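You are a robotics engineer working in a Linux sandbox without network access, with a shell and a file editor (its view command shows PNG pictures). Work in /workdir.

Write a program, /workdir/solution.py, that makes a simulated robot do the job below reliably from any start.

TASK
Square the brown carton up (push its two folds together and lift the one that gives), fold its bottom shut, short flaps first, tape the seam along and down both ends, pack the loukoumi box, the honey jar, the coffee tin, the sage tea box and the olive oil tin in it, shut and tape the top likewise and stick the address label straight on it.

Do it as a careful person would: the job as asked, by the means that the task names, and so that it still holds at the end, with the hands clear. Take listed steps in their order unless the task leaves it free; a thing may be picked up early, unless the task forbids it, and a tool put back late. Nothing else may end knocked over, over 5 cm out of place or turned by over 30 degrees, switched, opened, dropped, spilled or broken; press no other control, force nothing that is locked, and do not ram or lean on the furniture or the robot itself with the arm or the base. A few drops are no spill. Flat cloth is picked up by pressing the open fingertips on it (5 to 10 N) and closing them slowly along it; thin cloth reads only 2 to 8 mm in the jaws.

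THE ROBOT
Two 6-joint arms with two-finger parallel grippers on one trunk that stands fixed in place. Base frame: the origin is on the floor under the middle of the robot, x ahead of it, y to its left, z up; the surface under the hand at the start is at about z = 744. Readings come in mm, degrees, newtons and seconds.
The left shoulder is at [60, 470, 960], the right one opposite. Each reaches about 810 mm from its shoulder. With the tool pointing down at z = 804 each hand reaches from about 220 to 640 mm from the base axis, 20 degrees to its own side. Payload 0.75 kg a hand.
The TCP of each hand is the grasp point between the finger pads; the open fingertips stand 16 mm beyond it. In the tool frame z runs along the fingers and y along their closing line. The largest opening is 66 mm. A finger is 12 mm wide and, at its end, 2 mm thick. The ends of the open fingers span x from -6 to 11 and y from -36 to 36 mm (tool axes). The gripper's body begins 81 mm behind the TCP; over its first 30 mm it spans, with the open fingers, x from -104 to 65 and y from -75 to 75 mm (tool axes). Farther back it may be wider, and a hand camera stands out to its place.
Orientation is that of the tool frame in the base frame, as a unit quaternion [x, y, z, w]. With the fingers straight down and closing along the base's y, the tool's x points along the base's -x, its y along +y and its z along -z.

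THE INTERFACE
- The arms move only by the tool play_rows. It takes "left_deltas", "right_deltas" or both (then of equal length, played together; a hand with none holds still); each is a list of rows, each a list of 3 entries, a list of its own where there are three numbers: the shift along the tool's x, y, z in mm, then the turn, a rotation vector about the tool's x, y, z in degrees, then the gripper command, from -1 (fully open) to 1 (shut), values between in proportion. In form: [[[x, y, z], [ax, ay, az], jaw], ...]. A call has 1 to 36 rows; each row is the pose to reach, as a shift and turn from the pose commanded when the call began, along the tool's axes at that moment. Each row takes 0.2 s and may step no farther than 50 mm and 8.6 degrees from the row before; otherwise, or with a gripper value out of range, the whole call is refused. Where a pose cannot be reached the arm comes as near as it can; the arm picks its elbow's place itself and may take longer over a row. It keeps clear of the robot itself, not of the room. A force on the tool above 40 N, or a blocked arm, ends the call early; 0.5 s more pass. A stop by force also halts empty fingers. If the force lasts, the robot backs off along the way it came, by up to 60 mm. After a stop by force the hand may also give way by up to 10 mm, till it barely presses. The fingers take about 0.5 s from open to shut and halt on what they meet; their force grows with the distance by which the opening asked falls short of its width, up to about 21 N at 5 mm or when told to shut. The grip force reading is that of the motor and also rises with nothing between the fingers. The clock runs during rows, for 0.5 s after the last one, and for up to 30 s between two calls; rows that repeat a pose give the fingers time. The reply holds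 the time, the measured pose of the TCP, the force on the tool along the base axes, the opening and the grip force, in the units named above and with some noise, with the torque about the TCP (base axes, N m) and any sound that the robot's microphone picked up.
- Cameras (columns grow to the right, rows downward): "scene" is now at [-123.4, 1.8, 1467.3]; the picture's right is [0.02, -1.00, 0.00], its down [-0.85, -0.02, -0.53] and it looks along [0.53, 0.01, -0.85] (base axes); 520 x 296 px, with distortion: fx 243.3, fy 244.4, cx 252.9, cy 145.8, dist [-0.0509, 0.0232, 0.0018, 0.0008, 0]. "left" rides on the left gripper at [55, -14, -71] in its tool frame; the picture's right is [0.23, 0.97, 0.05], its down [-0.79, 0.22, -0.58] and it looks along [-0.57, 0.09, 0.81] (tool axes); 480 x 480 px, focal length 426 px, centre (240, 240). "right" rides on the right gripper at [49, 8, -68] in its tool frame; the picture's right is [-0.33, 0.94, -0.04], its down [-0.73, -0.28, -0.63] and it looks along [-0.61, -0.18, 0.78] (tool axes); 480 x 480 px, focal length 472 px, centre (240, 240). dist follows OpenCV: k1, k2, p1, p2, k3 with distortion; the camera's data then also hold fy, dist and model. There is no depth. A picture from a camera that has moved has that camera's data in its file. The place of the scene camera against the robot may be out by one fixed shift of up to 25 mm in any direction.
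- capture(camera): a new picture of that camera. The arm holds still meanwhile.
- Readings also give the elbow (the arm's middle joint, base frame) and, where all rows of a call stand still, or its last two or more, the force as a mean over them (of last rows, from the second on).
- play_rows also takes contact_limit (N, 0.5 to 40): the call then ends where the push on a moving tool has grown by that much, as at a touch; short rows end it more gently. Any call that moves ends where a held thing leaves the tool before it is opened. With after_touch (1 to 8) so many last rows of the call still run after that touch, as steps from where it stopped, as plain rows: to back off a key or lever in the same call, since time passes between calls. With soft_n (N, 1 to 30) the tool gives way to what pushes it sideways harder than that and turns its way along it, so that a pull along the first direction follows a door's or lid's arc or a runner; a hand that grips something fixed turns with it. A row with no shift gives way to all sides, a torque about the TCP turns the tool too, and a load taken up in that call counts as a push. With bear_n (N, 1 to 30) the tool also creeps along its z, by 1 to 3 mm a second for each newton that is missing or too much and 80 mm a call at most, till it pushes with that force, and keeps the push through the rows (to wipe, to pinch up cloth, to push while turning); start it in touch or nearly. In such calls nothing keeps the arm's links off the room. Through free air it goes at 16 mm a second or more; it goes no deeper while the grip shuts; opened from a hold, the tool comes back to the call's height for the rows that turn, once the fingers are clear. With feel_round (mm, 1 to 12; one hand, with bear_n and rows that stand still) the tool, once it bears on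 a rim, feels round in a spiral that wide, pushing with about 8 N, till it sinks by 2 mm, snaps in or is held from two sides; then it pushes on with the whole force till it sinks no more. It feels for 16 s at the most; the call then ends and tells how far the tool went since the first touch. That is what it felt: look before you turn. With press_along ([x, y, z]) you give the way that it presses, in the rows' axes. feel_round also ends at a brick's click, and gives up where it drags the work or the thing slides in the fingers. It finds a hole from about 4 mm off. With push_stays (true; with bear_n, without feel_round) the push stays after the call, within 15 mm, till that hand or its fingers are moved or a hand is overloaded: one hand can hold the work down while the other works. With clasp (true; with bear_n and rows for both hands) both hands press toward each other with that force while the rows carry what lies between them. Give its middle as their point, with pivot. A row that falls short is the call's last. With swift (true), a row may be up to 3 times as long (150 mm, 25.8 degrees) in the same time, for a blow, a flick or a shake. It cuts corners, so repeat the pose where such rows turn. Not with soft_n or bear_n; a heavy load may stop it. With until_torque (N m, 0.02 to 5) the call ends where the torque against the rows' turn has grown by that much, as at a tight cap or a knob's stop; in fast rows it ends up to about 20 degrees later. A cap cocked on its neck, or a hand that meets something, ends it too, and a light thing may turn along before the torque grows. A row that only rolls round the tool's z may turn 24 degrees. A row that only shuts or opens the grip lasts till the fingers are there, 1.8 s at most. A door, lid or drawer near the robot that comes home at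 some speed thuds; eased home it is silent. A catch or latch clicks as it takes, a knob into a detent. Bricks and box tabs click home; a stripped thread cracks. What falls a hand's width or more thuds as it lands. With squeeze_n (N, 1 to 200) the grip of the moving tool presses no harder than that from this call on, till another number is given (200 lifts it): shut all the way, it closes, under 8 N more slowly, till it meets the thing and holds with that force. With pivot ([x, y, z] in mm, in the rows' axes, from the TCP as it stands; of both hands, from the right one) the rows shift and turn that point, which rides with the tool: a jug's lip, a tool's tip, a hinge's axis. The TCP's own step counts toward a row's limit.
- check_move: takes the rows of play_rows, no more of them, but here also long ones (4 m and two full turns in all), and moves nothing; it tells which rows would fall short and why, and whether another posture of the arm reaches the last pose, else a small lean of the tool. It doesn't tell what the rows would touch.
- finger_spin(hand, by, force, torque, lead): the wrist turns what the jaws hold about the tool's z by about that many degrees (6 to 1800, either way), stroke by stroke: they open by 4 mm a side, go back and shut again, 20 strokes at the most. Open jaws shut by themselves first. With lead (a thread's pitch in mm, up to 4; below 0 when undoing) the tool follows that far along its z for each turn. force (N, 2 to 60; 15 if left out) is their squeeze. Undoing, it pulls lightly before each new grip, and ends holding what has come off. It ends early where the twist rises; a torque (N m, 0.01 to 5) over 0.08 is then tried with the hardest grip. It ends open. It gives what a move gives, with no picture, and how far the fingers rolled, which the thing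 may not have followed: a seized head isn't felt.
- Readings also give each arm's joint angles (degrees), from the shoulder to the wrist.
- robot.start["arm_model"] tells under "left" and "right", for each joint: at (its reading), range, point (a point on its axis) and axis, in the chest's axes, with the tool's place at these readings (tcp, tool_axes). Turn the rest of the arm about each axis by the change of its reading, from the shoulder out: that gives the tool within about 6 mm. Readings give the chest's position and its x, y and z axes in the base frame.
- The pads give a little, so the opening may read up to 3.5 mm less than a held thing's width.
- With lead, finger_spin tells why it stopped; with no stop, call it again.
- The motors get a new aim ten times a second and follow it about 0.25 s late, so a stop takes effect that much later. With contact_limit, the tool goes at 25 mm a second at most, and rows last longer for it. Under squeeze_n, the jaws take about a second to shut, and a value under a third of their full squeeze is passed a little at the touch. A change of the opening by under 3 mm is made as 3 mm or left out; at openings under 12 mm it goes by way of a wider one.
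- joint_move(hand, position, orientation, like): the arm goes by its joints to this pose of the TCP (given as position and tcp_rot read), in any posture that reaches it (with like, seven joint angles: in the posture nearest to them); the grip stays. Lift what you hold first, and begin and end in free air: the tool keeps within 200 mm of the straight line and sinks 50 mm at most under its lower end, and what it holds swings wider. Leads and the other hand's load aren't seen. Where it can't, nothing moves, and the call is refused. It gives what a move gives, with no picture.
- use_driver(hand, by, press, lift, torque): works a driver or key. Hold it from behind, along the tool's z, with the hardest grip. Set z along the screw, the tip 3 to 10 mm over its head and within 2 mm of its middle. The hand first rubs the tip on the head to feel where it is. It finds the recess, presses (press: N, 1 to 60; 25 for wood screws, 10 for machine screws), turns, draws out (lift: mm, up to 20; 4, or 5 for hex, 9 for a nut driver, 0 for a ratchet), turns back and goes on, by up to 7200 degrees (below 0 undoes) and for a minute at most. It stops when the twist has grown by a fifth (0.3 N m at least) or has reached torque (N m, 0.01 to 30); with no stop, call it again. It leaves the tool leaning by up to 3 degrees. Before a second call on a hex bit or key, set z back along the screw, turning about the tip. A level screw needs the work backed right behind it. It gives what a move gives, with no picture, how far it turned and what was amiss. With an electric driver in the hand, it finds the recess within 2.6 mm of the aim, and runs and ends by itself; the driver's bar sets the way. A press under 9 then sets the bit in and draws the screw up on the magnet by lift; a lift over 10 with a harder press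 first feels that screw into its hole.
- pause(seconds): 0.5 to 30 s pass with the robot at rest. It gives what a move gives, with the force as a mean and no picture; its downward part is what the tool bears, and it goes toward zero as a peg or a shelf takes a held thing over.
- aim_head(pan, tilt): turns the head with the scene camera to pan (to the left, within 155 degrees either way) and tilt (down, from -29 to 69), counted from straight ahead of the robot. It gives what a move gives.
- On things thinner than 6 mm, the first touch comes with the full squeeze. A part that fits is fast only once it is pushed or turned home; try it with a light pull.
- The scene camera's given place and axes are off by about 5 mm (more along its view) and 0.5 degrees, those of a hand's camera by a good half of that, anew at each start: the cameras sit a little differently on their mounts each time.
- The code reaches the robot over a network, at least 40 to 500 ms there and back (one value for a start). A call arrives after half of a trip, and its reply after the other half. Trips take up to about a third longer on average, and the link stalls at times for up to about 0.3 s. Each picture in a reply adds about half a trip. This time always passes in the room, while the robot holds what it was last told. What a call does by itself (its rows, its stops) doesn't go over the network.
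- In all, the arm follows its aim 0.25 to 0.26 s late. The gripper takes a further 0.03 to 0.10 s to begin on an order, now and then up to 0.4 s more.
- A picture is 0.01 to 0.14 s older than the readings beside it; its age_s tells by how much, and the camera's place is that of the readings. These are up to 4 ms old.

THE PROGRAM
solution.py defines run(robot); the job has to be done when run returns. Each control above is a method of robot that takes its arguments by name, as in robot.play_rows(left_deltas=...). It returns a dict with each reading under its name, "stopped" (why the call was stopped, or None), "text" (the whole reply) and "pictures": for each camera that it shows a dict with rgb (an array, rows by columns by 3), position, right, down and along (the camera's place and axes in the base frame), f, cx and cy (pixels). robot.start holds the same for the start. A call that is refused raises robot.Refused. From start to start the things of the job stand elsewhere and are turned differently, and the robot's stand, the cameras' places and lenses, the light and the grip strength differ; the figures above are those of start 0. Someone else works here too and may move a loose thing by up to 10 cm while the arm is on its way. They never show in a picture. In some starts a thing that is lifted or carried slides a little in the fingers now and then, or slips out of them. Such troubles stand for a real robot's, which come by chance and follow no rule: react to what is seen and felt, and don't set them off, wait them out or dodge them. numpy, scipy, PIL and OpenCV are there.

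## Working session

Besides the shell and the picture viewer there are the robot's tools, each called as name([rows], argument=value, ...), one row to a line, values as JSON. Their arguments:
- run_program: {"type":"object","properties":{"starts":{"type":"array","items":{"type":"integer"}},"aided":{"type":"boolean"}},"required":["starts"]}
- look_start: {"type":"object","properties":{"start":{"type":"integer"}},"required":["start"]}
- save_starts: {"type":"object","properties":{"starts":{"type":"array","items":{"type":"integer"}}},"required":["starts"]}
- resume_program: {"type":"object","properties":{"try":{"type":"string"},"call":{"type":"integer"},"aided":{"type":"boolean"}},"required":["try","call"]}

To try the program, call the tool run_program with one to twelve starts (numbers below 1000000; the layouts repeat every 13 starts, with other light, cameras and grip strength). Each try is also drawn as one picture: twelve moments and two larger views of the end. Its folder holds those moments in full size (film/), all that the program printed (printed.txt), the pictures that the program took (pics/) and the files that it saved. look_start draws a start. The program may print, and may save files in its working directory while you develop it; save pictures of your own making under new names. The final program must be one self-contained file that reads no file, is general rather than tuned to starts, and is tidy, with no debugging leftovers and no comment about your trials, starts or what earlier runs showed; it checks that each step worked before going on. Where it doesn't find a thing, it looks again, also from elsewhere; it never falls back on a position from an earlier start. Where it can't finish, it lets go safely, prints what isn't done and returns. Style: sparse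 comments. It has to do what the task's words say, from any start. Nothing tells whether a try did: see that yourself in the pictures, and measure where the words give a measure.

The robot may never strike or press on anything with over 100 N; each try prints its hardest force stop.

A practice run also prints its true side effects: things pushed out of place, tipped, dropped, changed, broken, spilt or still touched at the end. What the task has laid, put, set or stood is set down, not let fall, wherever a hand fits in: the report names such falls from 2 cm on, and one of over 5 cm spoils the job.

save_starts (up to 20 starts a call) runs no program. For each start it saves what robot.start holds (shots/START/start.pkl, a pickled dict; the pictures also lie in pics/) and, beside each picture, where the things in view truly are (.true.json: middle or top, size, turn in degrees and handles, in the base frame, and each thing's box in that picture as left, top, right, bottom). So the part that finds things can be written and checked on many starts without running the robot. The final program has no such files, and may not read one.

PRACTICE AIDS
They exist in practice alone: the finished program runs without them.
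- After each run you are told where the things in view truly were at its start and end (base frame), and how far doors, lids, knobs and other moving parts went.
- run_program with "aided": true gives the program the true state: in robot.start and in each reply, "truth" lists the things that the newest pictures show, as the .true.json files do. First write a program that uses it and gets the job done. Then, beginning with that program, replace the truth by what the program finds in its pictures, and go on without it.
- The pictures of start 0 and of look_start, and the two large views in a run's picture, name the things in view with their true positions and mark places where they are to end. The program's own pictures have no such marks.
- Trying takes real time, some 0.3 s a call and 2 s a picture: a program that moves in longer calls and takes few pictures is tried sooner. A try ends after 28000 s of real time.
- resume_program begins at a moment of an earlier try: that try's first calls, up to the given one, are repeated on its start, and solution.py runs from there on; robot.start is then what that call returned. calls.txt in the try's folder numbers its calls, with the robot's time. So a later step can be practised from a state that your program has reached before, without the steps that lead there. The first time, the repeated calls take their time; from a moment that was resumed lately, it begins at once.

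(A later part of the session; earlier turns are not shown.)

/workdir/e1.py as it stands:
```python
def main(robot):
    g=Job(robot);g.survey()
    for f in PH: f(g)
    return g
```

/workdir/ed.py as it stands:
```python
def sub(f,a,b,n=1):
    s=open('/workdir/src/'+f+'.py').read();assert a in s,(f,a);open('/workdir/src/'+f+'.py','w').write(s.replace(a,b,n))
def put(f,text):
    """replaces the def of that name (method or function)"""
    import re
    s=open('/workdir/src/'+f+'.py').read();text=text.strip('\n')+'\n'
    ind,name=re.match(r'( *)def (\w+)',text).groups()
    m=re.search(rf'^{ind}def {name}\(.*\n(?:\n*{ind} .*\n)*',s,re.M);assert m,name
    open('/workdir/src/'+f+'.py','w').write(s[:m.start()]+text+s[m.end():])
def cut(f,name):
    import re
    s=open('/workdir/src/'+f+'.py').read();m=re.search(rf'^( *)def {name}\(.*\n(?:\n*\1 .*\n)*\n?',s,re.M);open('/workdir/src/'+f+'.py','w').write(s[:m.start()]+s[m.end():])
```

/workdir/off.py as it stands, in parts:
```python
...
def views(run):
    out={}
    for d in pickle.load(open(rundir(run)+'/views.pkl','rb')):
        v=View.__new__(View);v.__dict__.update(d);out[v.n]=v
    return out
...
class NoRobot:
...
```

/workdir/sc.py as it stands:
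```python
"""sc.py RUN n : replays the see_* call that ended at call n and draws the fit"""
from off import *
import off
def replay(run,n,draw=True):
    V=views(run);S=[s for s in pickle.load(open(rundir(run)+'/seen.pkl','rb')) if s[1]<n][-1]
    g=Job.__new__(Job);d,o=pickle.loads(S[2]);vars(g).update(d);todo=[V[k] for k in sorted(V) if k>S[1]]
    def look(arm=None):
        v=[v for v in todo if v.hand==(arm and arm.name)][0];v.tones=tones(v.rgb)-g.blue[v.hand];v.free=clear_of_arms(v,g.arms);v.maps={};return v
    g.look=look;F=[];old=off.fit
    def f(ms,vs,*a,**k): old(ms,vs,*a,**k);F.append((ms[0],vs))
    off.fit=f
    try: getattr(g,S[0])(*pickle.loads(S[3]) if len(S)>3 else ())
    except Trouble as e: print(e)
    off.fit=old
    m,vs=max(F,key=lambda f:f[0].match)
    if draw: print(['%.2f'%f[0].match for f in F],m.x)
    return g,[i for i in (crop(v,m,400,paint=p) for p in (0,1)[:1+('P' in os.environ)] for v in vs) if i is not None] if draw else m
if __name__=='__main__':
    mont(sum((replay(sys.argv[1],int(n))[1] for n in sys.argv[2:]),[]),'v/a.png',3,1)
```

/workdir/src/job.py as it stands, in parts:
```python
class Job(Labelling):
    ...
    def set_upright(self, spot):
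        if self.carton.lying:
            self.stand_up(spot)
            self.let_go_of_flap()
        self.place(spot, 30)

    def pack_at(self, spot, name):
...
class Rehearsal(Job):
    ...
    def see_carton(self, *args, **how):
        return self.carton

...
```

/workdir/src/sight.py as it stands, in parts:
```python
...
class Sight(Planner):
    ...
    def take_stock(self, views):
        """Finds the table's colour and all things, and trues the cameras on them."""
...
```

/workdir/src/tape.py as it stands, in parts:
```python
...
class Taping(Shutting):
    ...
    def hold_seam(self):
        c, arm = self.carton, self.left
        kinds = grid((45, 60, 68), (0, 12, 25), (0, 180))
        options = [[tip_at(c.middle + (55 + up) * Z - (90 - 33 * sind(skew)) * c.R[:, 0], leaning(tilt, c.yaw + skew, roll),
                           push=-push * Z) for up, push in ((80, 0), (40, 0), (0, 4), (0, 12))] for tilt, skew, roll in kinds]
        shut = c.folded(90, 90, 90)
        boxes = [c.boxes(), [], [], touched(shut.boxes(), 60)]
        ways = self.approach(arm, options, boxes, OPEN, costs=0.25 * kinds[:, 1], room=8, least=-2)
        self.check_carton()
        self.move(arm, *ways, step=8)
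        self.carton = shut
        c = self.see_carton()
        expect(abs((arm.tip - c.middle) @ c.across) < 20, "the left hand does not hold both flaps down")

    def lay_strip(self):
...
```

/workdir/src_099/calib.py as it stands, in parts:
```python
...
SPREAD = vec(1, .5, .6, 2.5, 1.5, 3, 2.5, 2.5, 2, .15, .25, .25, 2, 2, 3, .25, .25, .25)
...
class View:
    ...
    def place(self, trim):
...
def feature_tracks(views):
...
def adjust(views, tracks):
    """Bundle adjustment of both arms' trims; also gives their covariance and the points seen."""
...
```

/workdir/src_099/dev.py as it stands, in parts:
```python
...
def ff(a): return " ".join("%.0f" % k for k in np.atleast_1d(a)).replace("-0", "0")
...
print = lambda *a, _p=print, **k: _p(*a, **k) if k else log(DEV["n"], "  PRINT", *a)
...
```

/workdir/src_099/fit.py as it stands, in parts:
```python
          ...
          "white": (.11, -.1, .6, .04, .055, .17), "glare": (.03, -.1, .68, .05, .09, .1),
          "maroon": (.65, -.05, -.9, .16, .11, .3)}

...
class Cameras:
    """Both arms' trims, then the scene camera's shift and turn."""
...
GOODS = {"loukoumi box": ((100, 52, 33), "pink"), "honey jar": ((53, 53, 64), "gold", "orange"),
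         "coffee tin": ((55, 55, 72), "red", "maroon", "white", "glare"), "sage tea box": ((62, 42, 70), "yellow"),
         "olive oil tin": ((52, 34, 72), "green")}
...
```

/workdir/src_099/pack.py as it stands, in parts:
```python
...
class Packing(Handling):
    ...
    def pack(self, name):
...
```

View /workdir/v/a.png

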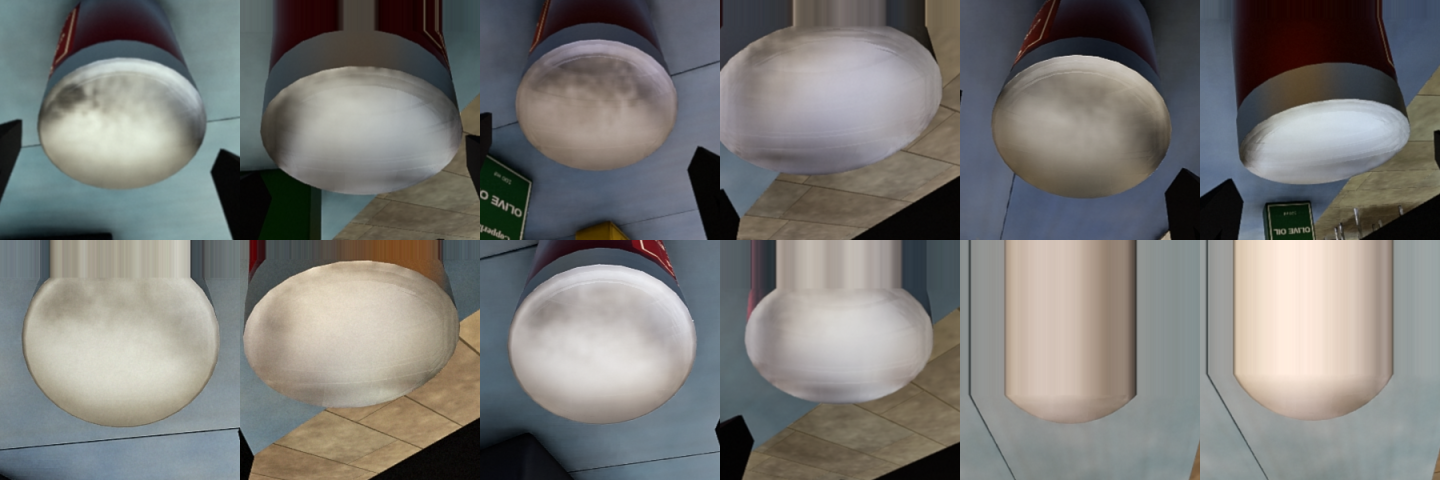

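```bash
cd /workdir && ls cal; cat mkcal.py par dry.py
```

```text
0.pkl
1.pkl
10.pkl
11.pkl
12.pkl
2.pkl
3.pkl
4.pkl
5.pkl
6.pkl
7.pkl
8.pkl
9.pkl
g0.pkl
g1.pkl
g10.pkl
g11.pkl
g12.pkl
g2.pkl
g3.pkl
g4.pkl
g5.pkl
g6.pkl
g7.pkl
g8.pkl
g9.pkl
from off import *
import time
for s in map(int,sys.argv[1:]):
    V=list(views(f'{67+(s==12)}:{s}').values());H=[v for v in V if v.hand];TR={}
    for v in V: TR.update(v.truth)
    for h in SIDE:
        m=cv2.erode((np.percentile([v.rgb.max(2) for v in H if v.hand==h],80,axis=0)>70).astype(np.uint8),np.ones((15,15)))>0
        for v in H:
            if v.hand==h: v.free=m
    t=time.time();tr=feature_tracks(H);trims,cov,P=adjust(H,tr)
    for v in H: v.place(trims[int(v.hand=='right')])
    T=TR['honey jar']['foot_top_z'][0];L=TR['address label'];on=P[np.linalg.norm(P-L['centre'],axis=1)<45]
    print(s,len(tr),len(P),'%.0fs'%(time.time()-t),'label dz %.1f n %d'%(np.median(on[:,2])-T-75.5,len(on)),np.bincount([i for k in tr for i,_ in k],minlength=24)//10)
    pickle.dump(dict(V=[vars(v) for v in V],TR=TR,trims=trims,cov=cov,P=P,table=T,tracks=tr,mount={v.hand:v.mount for v in H}),open(f'cal/{s}.pkl','wb'))
#!/bin/bash
export OMP_NUM_THREADS=1 OPENBLAS_NUM_THREADS=1; python3 $1 0 1 2 3 4 5 6 > /tmp/a.txt 2>&1 & python3 $1 7 8 9 10 11 12 > /tmp/b.txt 2>&1; wait; cat /tmp/a.txt /tmp/b.txt
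"""dry.py START | RUN[:start] CALL : kinematic dry run of solution.py"""
import sys,os,pickle,json,glob,runpy,copy
from off import *
class Fake:
    class Refused(Exception): pass
    def __init__(s):
        s.start=S;s.s={k:v for k,v in S.items() if k not in('pictures','truth')};s.s['text']='time';s.s['stopped']=None;s.t=0
    def put(s,h,p,R,near=None):
        near=np.delete(near or s.s[h+'_joint angles'],2)
        q=sorted(postures(h,p,R),key=lambda q:np.abs(wrap(q-near)).sum())[0]
        s.s[h+'_joint angles']=np.insert(q,2,0).tolist();s.s[h+'_position']=p.tolist();s.s[h+'_tcp_rot']=Rotation.from_matrix(R).as_quat().tolist()
    def joint_move(s,hand,position,orientation,like):
        s.put(hand,vec(*position),Rotation.from_quat(orientation).as_matrix(),like);return dict(s.s)
    def play_rows(s,**k):
        for h in SIDE:
            p,R=vec(*s.s[h+'_position']),Rotation.from_quat(s.s[h+'_tcp_rot']).as_matrix();pd,pr=np.zeros(3),np.eye(3)
            for d,r,j in k.get(h+'_deltas',[]):
                if norm(d-pd)>50 or norm(logm(pr.T@expm(r)))>8.6: raise s.Refused(f'row too long {h} {norm(d-pd):.0f} {norm(logm(pr.T@expm(r))):.1f} row {k[h+"_deltas"].index([d,r,j])}')
                pd,pr=vec(*d),expm(r);s.put(h,p+R@pd,R@pr);s.s[h+'_grip_width']=33*(1-j)
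        return dict(s.s)
    def capture(s,camera): return dict(pictures=S['pictures'],truth=S['truth'])
    def aim_head(s,**k): return dict(s.s)
    pause=aim_head
for st in sys.argv[1:]:
    S=shot(int(st))[0];S['truth']=[];os.environ['ST']=st
    os.makedirs('/tmp/dry'+st,exist_ok=True);os.chdir('/tmp/dry'+st)
    G={'__name__':'sol'};exec(compile(open('/workdir/solution.py').read(),'/workdir/solution.py','exec'),G);G['run'](Fake())
    print(st,open('log.txt').read().strip().split(chr(10))[-1],flush=True)
```

```bash
cd /workdir && cat > sv.py <<'E'
"""sv.py RUN:start ... : replays surveys; size and place errors of the goods"""
from off import *
def resurvey(run):
    V=[v for v in views(run).values()][:25];TR={};f=f'cal/t{run}.pkl'
    for v in V: TR.update(v.truth);v.maps={}
    g=Sight(NoRobot(0));g.table=744.
    if not os.path.exists(f):
        for v in V[:-1]: v.place(np.zeros(len(SPREAD)))
        pickle.dump(adjust(V[:-1],feature_tracks(V[:-1]))[:2],open(f,'wb'))
    g.cameras=Cameras(*pickle.load(open(f,'rb')));g.cameras.place(V)
    return g,V,TR,g.take_stock(V)
if __name__=='__main__':
  for run in sys.argv[1:]:
    g,V,TR,(flat,leaf,ms)=resurvey(run);M={m.thing(m.x).name:m.match for m in ms}
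    off=np.median([g.things[k].p-TR[k]['centre'] for k in g.things],0)
    print(run,len(g.things),*[f"{k[:3]} {M[k]:.2f} ({ff(g.things[k].p-TR[k]['centre']-off)}|{ff(np.sort(g.things[k].size)-np.sort(TR[k]['size']))})" for k in GOODS if k in g.things],flush=True)
E
cat > t.py <<'E'
from ed import *
sub('fit','"maroon": (.65, -.05, -.9, .16, .11, .3)}','"maroon": (.65, -.05, -.9, .16, .11, .3), "steel": (.13, -.11, .2, .035, .075, .22)}')
sub('fit','"red", "maroon", "white", "glare")','"red", "maroon", "steel", "white", "glare")')
E
export OMP_NUM_THREADS=1; A="099:27 099:29 098:31 097:22"; B="099:32 099:34 097:23 098:37"; (python3 sv.py $A > /tmp/a.txt 2>&1 & python3 sv.py $B > /tmp/b.txt 2>&1; wait; cat /tmp/a.txt /tmp/b.txt); python3 t.py;  (python3 sv.py $A > /tmp/a.txt 2>&1 & python3 sv.py $B > /tmp/b.txt 2>&1; wait; cat /tmp/a.txt /tmp/b.txt | grep -o -E "^[0-9:]+|cof [^)]*\)" | paste - -)
```

```text
099:27 7 lou 0.94 (1 0 0|1 1 1) hon 0.74 (1 0 0|0 0 0) cof 0.59 (0 0 -6|-1 -1 -13) sag 0.85 (0 0 0|0 1 0) oli 0.77 (0 -1 0|0 1 -1)
099:29 7 lou 0.92 (0 1 0|0 2 1) hon 0.57 (-1 0 0|-1 -1 0) cof 0.64 (2 -1 -5|-1 -1 -10) sag 0.79 (0 -1 0|1 0 0) oli 0.79 (1 0 0|0 -2 0)
098:31 7 lou 0.88 (0 0 1|1 1 1) hon 0.67 (0 0 1|0 0 0) cof 0.72 (0 0 1|0 0 1) sag 0.75 (0 -1 0|0 0 0) oli 0.76 (0 0 0|1 -1 0)
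097:22 7 lou 0.94 (0 0 1|1 1 0) hon 0.61 (0 0 0|0 0 0) cof 0.65 (0 0 0|-1 -1 1) sag 0.72 (0 1 0|1 1 0) oli 0.81 (0 0 0|0 0 0)
099:32 7 lou 0.91 (0 -2 -1|-1 1 1) hon 0.83 (1 -1 0|0 0 0) cof 0.75 (0 0 0|0 0 0) sag 0.76 (-2 0 0|0 0 1) oli 0.95 (-2 -2 -1|1 0 -2)
099:34 7 lou 0.93 (0 -1 0|1 0 1) hon 0.76 (0 0 -1|-1 -1 0) cof 0.79 (0 0 0|-1 -1 0) sag 0.89 (0 -1 0|0 1 1) oli 0.93 (1 0 -1|1 0 -1)
097:23 7 lou 0.96 (0 0 0|0 1 0) hon 0.59 (0 0 0|-1 -1 0) cof 0.68 (0 0 0|-1 -1 0) sag 0.88 (0 0 0|1 1 0) oli 0.90 (0 0 0|0 0 -1)
098:37 7 lou 0.92 (-1 0 0|0 1 2) hon 0.75 (-1 0 1|0 0 0) cof 0.63 (0 -1 -4|-1 -1 -7) sag 0.88 (0 0 0|1 1 1) oli 0.94 (1 0 0|1 0 -1)
099:27	cof 0.71 (0 0 0|-1 -1 0)
099:29	cof 0.68 (2 0 0|-1 -1 0)
098:31	cof 0.79 (0 0 1|0 0 1)
097:22	cof 0.80 (0 0 0|0 0 0)
099:32	cof 0.84 (0 0 0|0 0 0)
099:34	cof 0.86 (0 0 0|-1 -1 0)
097:23	cof 0.80 (0 0 0|-1 -1 0)
098:37	cof 0.77 (0 -1 0|-1 -1 1)
```

```bash
cd /workdir && cat > t.py <<'E'
from ed import *
sub('job','''        self.place(spot, 30)
        self.pack(name)''','''        self.see_carton()
        self.place(spot, 30)
        self.pack(name)''')
E
python3 t.py; ./mk e1.py; export OMP_NUM_THREADS=1; time (python3 dry.py 7 9 & python3 dry.py 11 4; wait)
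```

```text
7 == 351 end 100s
11 == 373 end 143s
9 == 353 end 80s
4 == 360 end 82s
real	3m45.536s
user	6m42.261s
sys	0m0.375s
```

run_program(starts=[39,43,46,48,50,51], aided=true)

```text
start 39: the program ran to its end; ended at 1691 s after 655 calls; force stops 0; side effects: none; picture: runs/101_start39/film.png
truly, at the start (base frame, mm): brown carton middle [462.0, -140.0, 746.0], turned -81.0 degrees; loukoumi box middle [358.0, 102.0, 761.0], turned 27.0 degrees; brown carton inside top [418.0, -147.0, 828.0], turned -81.0 degrees; honey jar middle [561.0, 271.0, 775.0], turned -93.0 degrees; coffee tin middle [426.0, 236.0, 782.0], turned 5.0 degrees; sage tea box middle [335.0, 230.0, 779.0], turned -167.0 degrees; olive oil tin middle [671.0, 144.0, 782.0], turned -80.0 degrees; address label middle [486.0, 102.0, 819.0], turned -76.0 degrees; brown carton left bottom flap middle [370.0, -115.0, 753.0], turned to 0.0 degrees (shut 90.0, open 0.0); brown carton front bottom flap middle [372.0, -155.0, 746.0], turned to 0.0 degrees (shut 90.0, open 0.0); brown carton left wall middle [456.0, -101.0, 753.0], turned to 2.0 degrees (shut 90.0, open 0.0); brown carton back bottom flap middle [398.0, -313.0, 756.0], turned to 0.0 degrees (shut 90.0, open 0.0); brown carton left top flap middle [542.0, -87.0, 753.0], turned to 0.0 degrees (shut 90.0, open 0.0); brown carton back wall middle [488.0, -298.0, 756.0], turned to 178.0 degrees (shut 90.0, open 0.0); brown carton front top flap middle [552.0, -126.0, 746.0], turned to 0.0 degrees (shut 90.0, open 0.0); label feeder middle [511.0, 108.0, 782.0], turned -76.0 degrees
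truly, at the end (base frame, mm): brown carton middle [521.0, -173.0, 797.0], turned -92.0 degrees; address label middle [400.0, -171.0, 849.0], turned 178.0 degrees; brown carton right top flap middle [435.0, -251.0, 843.0], turned to 89.9 degrees (shut 90.0, open 0.0); brown carton back top flap middle [398.0, -170.0, 847.0], turned to 90.2 degrees (shut 90.0, open 0.0); notched rail middle [434.0, 683.0, 746.0], turned 3.0 degrees; notched rail middle [431.0, 742.0, 776.0], turned 3.0 degrees; brown carton front top flap middle [480.0, -171.0, 847.0], turned to 90.2 degrees (shut 90.0, open 0.0); brown carton back wall middle [357.0, -168.0, 797.0], turned to 90.9 degrees (shut 90.0, open 0.0); slotted rack middle [387.0, 761.0, 754.0], turned 2.0 degrees; red tape gun middle [623.0, -590.0, 773.0], turned 40.0 degrees; brown carton left top flap middle [443.0, -89.0, 843.0], turned to 89.9 degrees (shut 90.0, open 0.0)
truly, parts that move: brown carton left bottom flap turns from 90 (shut) to 0 (open) degrees: 0 at the start, 0 to 116.4 on the way, 89.9 at the end; brown carton front bottom flap turns from 90 (shut) to 0 (open) degrees: 0 at the start, -2.5 to 90.3 on the way, 90 at the end; brown carton left wall turns from 90 (shut) to 0 (open) degrees: 2 at the start, 2 to 106.5 on the way, 89.1 at the end; brown carton back bottom flap turns from 90 (shut) to 0 (open) degrees: 0 at the start, -1.9 to 90.3 on the way, 90 at the end; brown carton left top flap turns from 90 (shut) to 0 (open) degrees: 0 at the start, 0 to 99.6 on the way, 89.9 at the end; brown carton back wall turns from 90 (shut) to 0 (open) degrees: 178 at the start, 73.5 to 178 on the way, 90.9 at the end; brown carton front top flap turns from 90 (shut) to 0 (open) degrees: 0 at the start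, -1.5 to 90.3 on the way, 90.2 at the end; brown carton back top flap turns from 90 (shut) to 0 (open) degrees: 0 at the start, -4.4 to 90.3 on the way, 90.2 at the end

start 43: the program ran to its end; ended at 1476 s after 636 calls; force stops 0; side effects: none; picture: runs/101_start43/film.png
truly, at the start (base frame, mm): brown carton middle [390.0, -136.0, 732.0], turned -97.0 degrees; loukoumi box middle [420.0, 97.0, 747.0], turned -3.0 degrees; brown carton inside top [346.0, -131.0, 814.0], turned -97.0 degrees; honey jar middle [545.0, 193.0, 764.0], turned -148.0 degrees; coffee tin middle [626.0, 147.0, 769.0], turned 13.0 degrees; sage tea box middle [335.0, 221.0, 766.0], turned -85.0 degrees; olive oil tin middle [404.0, 190.0, 769.0], turned 115.0 degrees; address label middle [553.0, 41.0, 806.0], turned -103.0 degrees; brown carton left bottom flap middle [308.0, -86.0, 739.0], turned to 0.0 degrees (shut 90.0, open 0.0); brown carton left wall middle [395.0, -96.0, 739.0], turned to 2.0 degrees (shut 90.0, open 0.0); brown carton front bottom flap middle [299.0, -126.0, 732.0], turned to 0.0 degrees (shut 90.0, open 0.0); label feeder middle [578.0, 36.0, 768.0], turned -103.0 degrees; brown carton left top flap middle [482.0, -107.0, 739.0], turned to 0.0 degrees (shut 90.0, open 0.0); brown carton front top flap middle [481.0, -147.0, 732.0], turned to 0.0 degrees (shut 90.0, open 0.0); brown carton back bottom flap middle [281.0, -284.0, 742.0], turned to 0.0 degrees (shut 90.0, open 0.0); brown carton back wall middle [372.0, -295.0, 742.0], turned to 178.0 degrees (shut 90.0, open 0.0)
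truly, at the end (base frame, mm): brown carton middle [470.0, -151.0, 783.0], turned -93.0 degrees; address label middle [350.0, -150.0, 835.0], turned 178.0 degrees; red tape gun middle [397.0, -604.0, 759.0], turned 10.0 degrees; brown carton right top flap middle [382.0, -231.0, 830.0], turned to 89.9 degrees (shut 90.0, open 0.0); brown carton right wall middle [382.0, -272.0, 783.0], turned to 87.6 degrees (shut 90.0, open 0.0); brown carton back top flap middle [347.0, -151.0, 833.0], turned to 90.2 degrees (shut 90.0, open 0.0); notched rail middle [520.0, 684.0, 763.0], turned -6.0 degrees; brown carton front top flap middle [429.0, -149.0, 833.0], turned to 90.2 degrees (shut 90.0, open 0.0); notched rail middle [524.0, 719.0, 763.0], turned -6.0 degrees; brown carton back wall middle [306.0, -149.0, 783.0], turned to 92.4 degrees (shut 90.0, open 0.0); wind shield middle [527.0, 754.0, 777.0], turned -6.0 degrees; slotted rack middle [524.0, 719.0, 740.0], turned -6.0 degrees
truly, parts that move: brown carton left bottom flap turns from 90 (shut) to 0 (open) degrees: 0 at the start, 0 to 114.9 on the way, 89.7 at the end; brown carton left wall turns from 90 (shut) to 0 (open) degrees: 2 at the start, 2 to 99.5 on the way, 87.6 at the end; brown carton front bottom flap turns from 90 (shut) to 0 (open) degrees: 0 at the start, -4.6 to 90.3 on the way, 90 at the end; brown carton left top flap turns from 90 (shut) to 0 (open) degrees: 0 at the start, 0 to 99.5 on the way, 89.9 at the end; brown carton front top flap turns from 90 (shut) to 0 (open) degrees: 0 at the start, -3.1 to 90.3 on the way, 90.2 at the end; brown carton back bottom flap turns from 90 (shut) to 0 (open) degrees: 0 at the start, -12 to 90.3 on the way, 90 at the end; brown carton back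 wall turns from 90 (shut) to 0 (open) degrees: 178 at the start, 80.5 to 178 on the way, 92.4 at the end; brown carton back top flap turns from 90 (shut) to 0 (open) degrees: 0 at the start, -9.4 to 90.3 on the way, 90.2 at the end

start 46: the program ran to its end; ended at 1405 s after 617 calls; force stops 0; side effects: none; picture: runs/101_start46/film.png
truly, at the start (base frame, mm): brown carton middle [368.0, -202.0, 742.0], turned -94.0 degrees; loukoumi box middle [457.0, -18.0, 758.0], turned -104.0 degrees; brown carton inside top [324.0, -199.0, 824.0], turned -94.0 degrees; honey jar middle [342.0, 134.0, 773.0], turned -47.0 degrees; coffee tin middle [450.0, 245.0, 779.0], turned -13.0 degrees; sage tea box middle [356.0, 223.0, 776.0], turned 66.0 degrees; olive oil tin middle [518.0, 182.0, 779.0], turned -124.0 degrees; address label middle [563.0, 23.0, 816.0], turned -103.0 degrees; brown carton left bottom flap middle [284.0, -156.0, 749.0], turned to 0.0 degrees (shut 90.0, open 0.0); brown carton left wall middle [371.0, -162.0, 749.0], turned to 2.0 degrees (shut 90.0, open 0.0); brown carton front bottom flap middle [277.0, -196.0, 742.0], turned to 0.0 degrees (shut 90.0, open 0.0); brown carton left top flap middle [459.0, -169.0, 749.0], turned to 0.0 degrees (shut 90.0, open 0.0); brown carton front top flap middle [459.0, -209.0, 742.0], turned to 0.0 degrees (shut 90.0, open 0.0); brown carton back bottom flap middle [265.0, -355.0, 752.0], turned to 0.0 degrees (shut 90.0, open 0.0); brown carton back wall middle [356.0, -362.0, 752.0], turned to 178.0 degrees (shut 90.0, open 0.0); brown carton back top flap middle [447.0, -369.0, 752.0], turned to 0.0 degrees (shut 90.0, open 0.0)
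truly, at the end (base frame, mm): brown carton middle [469.0, -180.0, 793.0], turned -96.0 degrees; address label middle [350.0, -171.0, 845.0], turned 175.0 degrees; red tape gun middle [353.0, -619.0, 769.0], turned 29.0 degrees; brown carton right top flap middle [379.0, -254.0, 840.0], turned to 90.0 degrees (shut 90.0, open 0.0); brown carton right wall middle [375.0, -294.0, 793.0], turned to 89.5 degrees (shut 90.0, open 0.0); brown carton back top flap middle [346.0, -169.0, 843.0], turned to 90.2 degrees (shut 90.0, open 0.0); brown carton front top flap middle [428.0, -176.0, 843.0], turned to 90.2 degrees (shut 90.0, open 0.0); notched rail middle [585.0, 620.0, 771.0], turned -13.0 degrees; brown carton back wall middle [306.0, -165.0, 793.0], turned to 90.5 degrees (shut 90.0, open 0.0); notched rail middle [592.0, 652.0, 771.0], turned -13.0 degrees; wind shield middle [599.0, 685.0, 784.0], turned -13.0 degrees; slotted rack middle [592.0, 652.0, 750.0], turned -13.0 degrees; brown carton left top flap middle [396.0, -92.0, 840.0], turned to 90.0 degrees (shut 90.0, open 0.0)
truly, parts that move: brown carton left bottom flap turns from 90 (shut) to 0 (open) degrees: 0 at the start, 0 to 117.4 on the way, 89.8 at the end; brown carton left wall turns from 90 (shut) to 0 (open) degrees: 2 at the start, 2 to 98.7 on the way, 89.4 at the end; brown carton front bottom flap turns from 90 (shut) to 0 (open) degrees: 0 at the start, -4.2 to 90.3 on the way, 90 at the end; brown carton left top flap turns from 90 (shut) to 0 (open) degrees: 0 at the start, 0 to 99.3 on the way, 90 at the end; brown carton front top flap turns from 90 (shut) to 0 (open) degrees: 0 at the start, -0.7 to 90.3 on the way, 90.2 at the end; brown carton back bottom flap turns from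 90 (shut) to 0 (open) degrees: 0 at the start, -11.3 to 90.3 on the way, 90 at the end; brown carton back wall turns from 90 (shut) to 0 (open) degrees: 178 at the start, 81.3 to 178 on the way, 90.5 at the end; brown carton back top flap turns from 90 (shut) to 0 (open) degrees: 0 at the start, -5.9 to 90.3 on the way, 90.2 at the end

start 48: the program ran to its end; ended at 1718 s after 732 calls; force stops 3, the hardest at 41 N; side effects: none; picture: runs/101_start48/film.png
truly, at the start (base frame, mm): loukoumi box middle [318.0, 124.0, 748.0], turned -92.0 degrees; brown carton inside top [375.0, -138.0, 814.0], turned -123.0 degrees; honey jar middle [311.0, 305.0, 764.0], turned -83.0 degrees; coffee tin middle [535.0, 244.0, 764.0], turned 155.0 degrees; sage tea box middle [414.0, 278.0, 767.0], turned 136.0 degrees; olive oil tin middle [404.0, 88.0, 764.0], turned -55.0 degrees; address label middle [573.0, 97.0, 805.0], turned -100.0 degrees; brown carton left bottom flap middle [362.0, -81.0, 739.0], turned to 0.0 degrees (shut 90.0, open 0.0); brown carton front bottom flap middle [336.0, -113.0, 732.0], turned to 0.0 degrees (shut 90.0, open 0.0); brown carton back bottom flap middle [248.0, -246.0, 742.0], turned to 0.0 degrees (shut 90.0, open 0.0); label feeder middle [599.0, 92.0, 768.0], turned -100.0 degrees; brown carton left wall middle [435.0, -130.0, 739.0], turned to 2.0 degrees (shut 90.0, open 0.0); brown carton back wall middle [324.0, -296.0, 742.0], turned to 178.0 degrees (shut 90.0, open 0.0); brown carton left top flap middle [508.0, -178.0, 739.0], turned to 0.0 degrees (shut 90.0, open 0.0); brown carton front top flap middle [489.0, -213.0, 732.0], turned to 0.0 degrees (shut 90.0, open 0.0); brown carton back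 top flap middle [401.0, -347.0, 742.0], turned to 0.0 degrees (shut 90.0, open 0.0)
truly, at the end (base frame, mm): address label middle [348.0, -176.0, 835.0], turned 177.0 degrees; red tape gun middle [436.0, -574.0, 759.0], turned 54.0 degrees; brown carton right top flap middle [383.0, -256.0, 829.0], turned to 90.0 degrees (shut 90.0, open 0.0); brown carton right wall middle [381.0, -297.0, 783.0], turned to 89.6 degrees (shut 90.0, open 0.0); brown carton back top flap middle [348.0, -173.0, 833.0], turned to 90.2 degrees (shut 90.0, open 0.0); brown carton front top flap middle [430.0, -177.0, 833.0], turned to 90.2 degrees (shut 90.0, open 0.0); brown carton back wall middle [307.0, -171.0, 783.0], turned to 90.4 degrees (shut 90.0, open 0.0); notched rail middle [487.0, 734.0, 762.0], turned -6.0 degrees; notched rail middle [491.0, 769.0, 762.0], turned -6.0 degrees; brown carton left top flap middle [394.0, -94.0, 829.0], turned to 90.0 degrees (shut 90.0, open 0.0)
truly, parts that move: brown carton left bottom flap turns from 90 (shut) to 0 (open) degrees: 0 at the start, 0 to 115.9 on the way, 89.7 at the end; brown carton front bottom flap turns from 90 (shut) to 0 (open) degrees: 0 at the start, -5 to 90.3 on the way, 90 at the end; brown carton back bottom flap turns from 90 (shut) to 0 (open) degrees: 0 at the start, -11.8 to 90.3 on the way, 90 at the end; brown carton left wall turns from 90 (shut) to 0 (open) degrees: 2 at the start, 2 to 99.5 on the way, 89.6 at the end; brown carton back wall turns from 90 (shut) to 0 (open) degrees: 178 at the start, 80.5 to 178 on the way, 90.4 at the end; brown carton left top flap turns from 90 (shut) to 0 (open) degrees: 0 at the start, 0 to 98.5 on the way, 90 at the end; brown carton front top flap turns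 from 90 (shut) to 0 (open) degrees: 0 at the start, -1.3 to 90.3 on the way, 90.2 at the end; brown carton back top flap turns from 90 (shut) to 0 (open) degrees: 0 at the start, -7.8 to 90.3 on the way, 90.2 at the end

start 50: the program ran to its end; ended at 1565 s after 687 calls; force stops 0; side effects: none; picture: runs/101_start50/film.png
truly, at the start (base frame, mm): loukoumi box middle [436.0, 376.0, 756.0], turned 146.0 degrees; brown carton inside top [451.0, -60.0, 823.0], turned -96.0 degrees; honey jar middle [338.0, 278.0, 772.0], turned 80.0 degrees; coffee tin middle [572.0, 84.0, 777.0], turned -65.0 degrees; sage tea box middle [361.0, 137.0, 774.0], turned -27.0 degrees; olive oil tin middle [457.0, 148.0, 777.0], turned -100.0 degrees; address label middle [563.0, 202.0, 815.0], turned -79.0 degrees; brown carton front bottom flap middle [404.0, -55.0, 741.0], turned to 0.0 degrees (shut 90.0, open 0.0); brown carton left bottom flap middle [412.0, -15.0, 748.0], turned to 0.0 degrees (shut 90.0, open 0.0); brown carton back bottom flap middle [387.0, -214.0, 751.0], turned to 0.0 degrees (shut 90.0, open 0.0); label feeder middle [589.0, 207.0, 777.0], turned -79.0 degrees; brown carton left wall middle [499.0, -25.0, 748.0], turned to 2.0 degrees (shut 90.0, open 0.0); brown carton back wall middle [478.0, -223.0, 751.0], turned to 178.0 degrees (shut 90.0, open 0.0); brown carton left top flap middle [586.0, -34.0, 748.0], turned to 0.0 degrees (shut 90.0, open 0.0); brown carton front top flap middle [586.0, -74.0, 741.0], turned to 0.0 degrees (shut 90.0, open 0.0); brown carton back top flap middle [569.0, -233.0, 751.0], turned to 0.0 degrees (shut 90.0, open 0.0)
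truly, at the end (base frame, mm): brown carton middle [555.0, -98.0, 792.0], turned -93.0 degrees; address label middle [433.0, -98.0, 844.0], turned 177.0 degrees; brown carton right wall middle [467.0, -219.0, 792.0], turned to 87.6 degrees (shut 90.0, open 0.0); notched rail middle [308.0, 753.0, 775.0], turned 64.0 degrees; notched rail middle [273.0, 770.0, 775.0], turned 64.0 degrees; wind shield middle [238.0, 787.0, 790.0], turned 64.0 degrees; red tape gun middle [624.0, -472.0, 768.0], turned -9.0 degrees; slotted rack middle [273.0, 770.0, 750.0], turned 64.0 degrees; brown carton back top flap middle [432.0, -99.0, 842.0], turned to 90.2 degrees (shut 90.0, open 0.0)
truly, parts that move: brown carton front bottom flap turns from 90 (shut) to 0 (open) degrees: 0 at the start, -3.6 to 90.3 on the way, 90 at the end; brown carton left bottom flap turns from 90 (shut) to 0 (open) degrees: 0 at the start, 0 to 117.4 on the way, 89.7 at the end; brown carton back bottom flap turns from 90 (shut) to 0 (open) degrees: 0 at the start, -1.9 to 90.3 on the way, 90 at the end; brown carton left wall turns from 90 (shut) to 0 (open) degrees: 2 at the start, 2 to 98.5 on the way, 87.6 at the end; brown carton back wall turns from 90 (shut) to 0 (open) degrees: 178 at the start, 81.5 to 178 on the way, 92.4 at the end; brown carton left top flap turns from 90 (shut) to 0 (open) degrees: 0 at the start, -1.2 to 99.3 on the way, 89.9 at the end; brown carton front top flap turns from 90 (shut) to 0 (open) degrees: 0 at the start, -3.1 to 90.3 on the way, 90.2 at the end; brown carton back top flap turns from 90 (shut) to 0 (open) degrees: 0 at the start, -1.9 to 90.3 on the way, 90.2 at the end

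start 51: the program ran to its end; ended at 3317 s after 1333 calls; force stops 0; side effects: none; picture: runs/101_start51/film.png
truly, at the start (base frame, mm): brown carton middle [449.0, -65.0, 738.0], turned -79.0 degrees; loukoumi box middle [324.0, 170.0, 754.0], turned -137.0 degrees; brown carton inside top [405.0, -74.0, 820.0], turned -79.0 degrees; honey jar middle [502.0, 300.0, 768.0], turned -70.0 degrees; coffee tin middle [301.0, 334.0, 771.0], turned -174.0 degrees; sage tea box middle [430.0, 264.0, 772.0], turned -172.0 degrees; olive oil tin middle [426.0, 141.0, 771.0], turned 178.0 degrees; address label middle [566.0, 154.0, 812.0], turned -87.0 degrees; brown carton left bottom flap middle [355.0, -43.0, 745.0], turned to 0.0 degrees (shut 90.0, open 0.0); brown carton front bottom flap middle [359.0, -83.0, 738.0], turned to 0.0 degrees (shut 90.0, open 0.0); brown carton left wall middle [441.0, -26.0, 745.0], turned to 2.0 degrees (shut 90.0, open 0.0); brown carton back bottom flap middle [391.0, -240.0, 748.0], turned to 0.0 degrees (shut 90.0, open 0.0); label feeder middle [592.0, 155.0, 774.0], turned -87.0 degrees; brown carton back wall middle [480.0, -222.0, 748.0], turned to 178.0 degrees (shut 90.0, open 0.0); brown carton left top flap middle [527.0, -9.0, 745.0], turned to 0.0 degrees (shut 90.0, open 0.0); brown carton front top flap middle [538.0, -47.0, 738.0], turned to 0.0 degrees (shut 90.0, open 0.0)
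truly, at the end (base frame, mm): brown carton middle [546.0, -175.0, 789.0], turned -92.0 degrees; address label middle [566.0, 154.0, 812.0], turned -87.0 degrees; brown carton left top flap middle [468.0, -93.0, 836.0], turned to 90.0 degrees (shut 90.0, open 0.0); brown carton left wall middle [468.0, -52.0, 789.0], turned to 88.4 degrees (shut 90.0, open 0.0); brown carton front top flap middle [505.0, -173.0, 839.0], turned to 90.3 degrees (shut 90.0, open 0.0); brown carton right top flap middle [460.0, -255.0, 836.0], turned to 90.0 degrees (shut 90.0, open 0.0); brown carton back top flap middle [423.0, -175.0, 839.0], turned to 90.3 degrees (shut 90.0, open 0.0); brown carton right wall middle [459.0, -296.0, 789.0], turned to 88.4 degrees (shut 90.0, open 0.0); brown carton back wall middle [382.0, -173.0, 789.0], turned to 91.6 degrees (shut 90.0, open 0.0); red tape gun middle [580.0, -546.0, 765.0], turned 53.0 degrees; label feeder middle [592.0, 155.0, 774.0], turned -87.0 degrees
truly, parts that move: brown carton left bottom flap turns from 90 (shut) to 0 (open) degrees: 0 at the start, 0 to 116.2 on the way, 89.7 at the end; brown carton front bottom flap turns from 90 (shut) to 0 (open) degrees: 0 at the start, -3.5 to 90.3 on the way, 90 at the end; brown carton left wall turns from 90 (shut) to 0 (open) degrees: 2 at the start, 2 to 99 on the way, 88.4 at the end; brown carton back bottom flap turns from 90 (shut) to 0 (open) degrees: 0 at the start, -2.8 to 90.3 on the way, 90 at the end; brown carton back wall turns from 90 (shut) to 0 (open) degrees: 178 at the start, 81 to 178 on the way, 91.6 at the end; brown carton left top flap turns from 90 (shut) to 0 (open) degrees: 0 at the start, -1.3 to 99.7 on the way, 90 at the end; brown carton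 front top flap turns from 90 (shut) to 0 (open) degrees: 0 at the start, -1.1 to 90.3 on the way, 90.3 at the end; brown carton back top flap turns from 90 (shut) to 0 (open) degrees: 0 at the start, -2 to 90.3 on the way, 90.3 at the end
```

```bash
cd /workdir && ./after; ./gs 101
```

```text
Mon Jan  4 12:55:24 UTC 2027
101
--- 39 (layout 0)
294 TROUBLE pack the arm was stopped in row 5 (right hand): the held thing left the tool
== 311 seek loukoumi box 907s
 dbg label 93 121 2 0 -1 6
 dbg label 96 167 -3 -1 0 0
== 655 end 1964s
--- 43 (layout 4)
== 552 seek red tape gun 1493s
 dbg label 97 160 3 0 -1 6
 dbg label 97 171 -3 -1 1 0
== 636 end 1768s
--- 46 (layout 7)
 dbg label 92 113 2 1 0 5
 dbg label 88 136 -1 1 1 0
== 617 end 1703s
--- 48 (layout 9)
66 TROUBLE drag the arm was stopped in row 20 (right hand): the force on the tool passed its limit at 41 N (the readings are from 
87 TROUBLE drag the arm was stopped in row 22 (right hand): the force on the tool passed its limit at 41 N (the readings are from 
108 TROUBLE drag the arm was stopped in row 22 (right hand): the force on the tool passed its limit at 40 N (the readings are from
460 TROUBLE bring_near the arm was stopped in row 7 (left hand): the held thing left the tool
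== 475 seek olive oil tin 1200s
501 TROUBLE seek the olive oil tin is not to be seen
== 514 seek olive oil tin 1276s
 dbg label 95 153 3 0 0 6
 dbg label 98 177 -4 -2 0 0
== 732 end 1956s
--- 50 (layout 11)
310 TROUBLE confirm the loukoumi box has moved
== 325 seek loukoumi box 887s
 dbg label 91 137 2 0 0 5
 dbg label 98 167 -4 -2 0 0
== 687 end 1894s
--- 51 (layout 12)
270 TROUBLE lay_strip the tape does not lie along the seam and down the end
330 TROUBLE lay_strip the tape does not lie along the seam and down the end
423 TROUBLE bring_near the arm was stopped in row 5 (left hand): the held thing left the tool
547 TROUBLE pack the sage tea box does not go down
== 560 seek sage tea box 1548s
570 TROUBLE confirm the sage tea box has moved
== 583 seek sage tea box 1594s
734 TROUBLE lay_strip the tape does not lie along the seam and down the end
794 TROUBLE lay_strip the tape does not lie along the seam and down the end
854 TROUBLE lay_strip the tape does not lie along the seam and down the end
914 TROUBLE lay_strip the tape does not lie along the seam and down the end
1028 TROUBLE lay_strip the red tape gun has moved
== 1041 seek red tape gun 2863s
1093 TROUBLE lay_strip the tape does not lie along the seam and down the end
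1153 TROUBLE lay_strip the tape does not lie along the seam and down the end
1213 TROUBLE lay_strip the tape does not lie along the seam and down the end
   in lou(78 9) y77 t0 z5 sag(19 16) y83 t5 z1 oli(-57 35) y-57 t0 z4
   in lou(79 18) y78 t0 z4 sag(23 28) y89 t6 z0 oli(-55 35) y-57 t0 z4
   in lou(78 15) y77 t0 z5 sag(18 23) y85 t5 z1 oli(-57 35) y-54 t0 z5
   in lou(78 21) y80 t0 z4 sag(19 27) y-89 t5 z-0 oli(-72 52) y-55 t180 z4
   in lou(74 14) y77 t0 z5 sag(19 22) y85 t5 z1 oli(-55 35) y-54 t0 z5
   in lou(79 14) y76 t0 z5 sag(21 34) y90 t6 z1 oli(-56 34) y-57 t0 z5
101:39 45 e [' 2.4 -2.2 1.2'] G 8~11 -36 226 / 8~9 -34 227 w 21.8 21.8 21.8 | 105 0 -8 38 | 134 -63 -4 88
101:39 45 e [' 2.2 -0.7 0.2'] G 11~15 -36 224 / 14~12 -34 225 w 21.8 21.8 21.8 | 109 0 -4 37 | 133 -64 -2 87
101:39 45 e ['-0.5 -1.9 -0.7'] G 10~13 -36 227 / 8~11 -34 232 w 21.8 21.8 21.8 | 109 1 -7 37 | 136 -74 -7 84
101:39 45 e [' 0. -0.2 -0.6'] G 9~11 -37 229 / 5~9 -34 232 w 21.8 21.8 22.1 | 107 0 -9 38 | 136 -63 -5 87
101:43 35 e ['-0.8 -1.9 0.7'] G 9~3 -36 230 / 3~3 -35 230 w 21.8 21.8 21.8 | 116 -0 -0 37 | 137 -63 1 87
101:43 35 e ['-2.3 -1.4 -0.9'] G 8~7 -36 230 / 14~6 -36 229 w 21.8 21.8 21.8 | 118 -0 8 36 | 133 -63 5 88
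101:43 35 e [' 0.6 -3.1 0.6'] G 12~4 -36 229 / 11~5 -36 228 w 21.8 21.8 21.8 | 112 1 2 37 | 137 -64 6 86
101:46 25 e [' 0.3 0.4 -0. '] G 12~15 -37 228 / 16~13 -35 227 w 21.8 21.8 22.0 | 111 0 1 38 | 135 -72 1 85
101:46 25 e ['-0.7 0.5 -1.4'] G 15~19 -37 227 / 17~19 -35 227 w 21.8 21.8 21.8 | 112 1 -2 37 | 132 -67 -1 88
101:46 25 e ['-0.1 0.6 -0.6'] G 14~15 -37 230 / 15~14 -35 230 w 21.8 21.8 22.0 | 112 0 -2 38 | 136 -79 -3 82
101:46 25 e ['-0.6 -0.4 -0.8'] G 13~15 -37 232 / 15~15 -35 232 w 21.8 21.8 22.0 | 111 0 -5 38 | 136 -81 -3 82
101:48 45 e [' 1.4 -1.1 -0.3'] G 21~30 -37 232 / 20~27 -39 227 w 21.6 21.6 21.8 | 114 1 -4 38 | 135 -78 -3 83
101:48 45 e [' 2. -1.9 -0.4'] G 26~37 -38 230 / 27~33 -39 225 w 21.6 21.6 21.8 | 114 0 -9 37 | 137 -78 -6 83
101:48 45 e [' 0.1 -1.6 0.3'] G 20~30 -38 232 / 20~28 -40 226 w 21.8 21.6 21.8 | 105 1 -8 40 | 137 -72 -1 85
101:48 45 e ['-0.6 -0.6 -0.6'] G 22~31 -37 231 / 21~29 -40 227 w 21.6 21.6 22.3 | 107 1 -8 39 | 136 -81 -4 83
101:50 25 e ['-0.8 -0.7 0.1'] G 17~16 -36 232 / 24~16 -38 231 w 21.6 21.6 21.6 | 111 0 4 37 | 136 -65 8 87
101:50 12 e ['-0.1 1.2 -1.1'] G 16~23 -35 231 / 17~24 -38 231 w 21.6 21.6 21.8 | 114 0 -9 37 | 136 -63 -6 87
101:50 25 e [' 0. 1.3 -0.7'] G 21~22 -35 233 / 19~23 -38 232 w 21.6 21.6 22.1 | 104 -0 -6 39 | 136 -82 -4 82
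101:50 12 e ['-0.7 0.3 -1.2'] G 8~13 -35 233 / 22~13 -38 232 w 21.6 21.6 21.8 | 106 1 2 39 | 136 -77 4 83
101:51 45 e [' 1.9 -1.7 1.1'] G -24~-20 -34 224 / -28~-22 -32 228 w 21.8 21.8 21.8 | 114 -0 -9 36 | 134 -61 -11 87
101:51 45 e [' 0.8 -1.5 0.2'] G -11~-20 -33 222 / -36~-15 -33 233 w 21.8 21.8 21.8 | 110 2 -30 37 | 137 -58 -27 87
101:51 45 e [' 1.9 -1.9 0.9'] G -1~-7 -34 228 / -24~-8 -33 234 w 21.8 21.8 21.8 | 113 1 -23 36 | 136 -60 -21 87
101:51 45 e [' 2.4 -2.1 0.6'] G -21~-9 -33 228 / -19~-6 -33 233 w 21.8 21.8 21.8 | 111 1 -15 37 | 134 -59 -12 88
101:51 45 e [' 0.4 -0.2 1. '] G -7~-16 -33 225 / -27~-16 -33 230 w 21.8 21.8 21.8 | 110 2 -19 37 | 138 -57 -15 87
101:51 45 e [' 1.8 -0.9 0.3'] G -8~-16 -33 223 / -33~-17 -34 228 w 21.8 21.8 21.8 | 114 1 -22 36 | 138 -56 -22 87
101:51 45 e [' 2.8 -3.1 1.2'] G -6~-15 -33 224 / -30~-14 -34 230 w 21.8 21.8 21.8 | 113 1 -19 36 | 137 -57 -18 87
101:51 45 e [' 2.2 -2.5 1.4'] G -11~-21 -33 222 / -35~-19 -34 228 w 21.8 21.8 21.8 | 113 1 -19 36 | 137 -56 -17 87
101:51 45 e [' 1. -2. -2.2'] G -5~-13 -33 224 / -7~-9 -33 230 w 21.8 21.8 21.8 | 112 -0 -1 36 | 137 -56 -2 87
101:51 45 e [] G  w | 
101:51 45 e [' 1.3 -1.7 -0.3'] G -5~-11 -33 225 / -29~-11 -33 230 w 21.8 21.8 21.8 | 113 1 -18 37 | 138 -58 -19 87
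101:51 45 e [' 3.2 -1.7 1.8'] G -12~-21 -33 222 / -34~-19 -34 227 w 21.8 21.8 21.8 | 117 1 -18 36 | 137 -57 -15 87
101:51 45 e [' 2. -1.7 1.3'] G -12~-22 -33 221 / -29~-19 -34 231 w 21.8 21.8 21.8 | 115 1 -18 36 | 137 -59 -14 87
101:51 45 e [' 2.6 -1.2 0.6'] G -3~-12 -32 226 / -28~-10 -34 230 w 21.8 21.8 21.8 | 115 1 -22 36 | 138 -56 -19 87
```

```bash
cd /workdir && grep " G " runs/101_start51/log.txt | head -8; P=1 python3 sc.py 101:51 $(grep " G " runs/101_start51/log.txt | awk 'NR==3||NR==4{print $2}'); grep found runs/101_*/log.txt
```

```text
   G 150 -24 -36 228 0.56/194 0.72/84 true -20 -34 224
   G 159 -28 -36 227 0.43/184 0.42/47 true -22 -32 228
   G 235 -11 -36 228 0.54/141 0.41/76 true -20 -33 222
   G 243 -36 -36 229 0.50/140 0.45/53 true -15 -33 233
   G 294 -1 -36 233 0.57/132 0.58/61 true -7 -34 228
   G 303 -24 -36 232 0.35/192 0.42/57 true -8 -33 234
   G 354 -21 -36 231 0.57/133 0.68/89 true -9 -33 228
   G 363 -19 -36 232 0.39/176 0.28/47 true -6 -33 233
['0.54', '0.41'] [  4.   -2.5 -10.3  -0.4]
['0.50', '0.45'] [ 2.9  8.6 -7.5  1.6]
runs/101_start39/log.txt:   found 7 off 4 -2 3 worst 1 1 1 C (-1 0 -1) y-0.2 o-0 H[0 0 0 0]
runs/101_start43/log.txt:   found 7 off 3 3 4 worst 1 1 1 C (-1 0 0) y-0.1 o0 H[0 0 0 0]
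runs/101_start46/log.txt:   found 7 off 3 5 2 worst 1 0 0 C (-1 -1 0) y-0.2 o0 H[0 0 0 0]
runs/101_start48/log.txt:   found 7 off 4 1 3 worst 1 2 4 C (-1 0 2) y-0.0 o0 H[0 0 0 0]
runs/101_start50/log.txt:   found 7 off -4 0 1 worst 0 1 3 C (-1 -1 2) y-0.3 o0 H[0 0 0 0]
runs/101_start51/log.txt:   found 7 off 5 1 2 worst 1 1 1 C (-1 -1 0) y-0.1 o-0 H[0 0 0 0]
```

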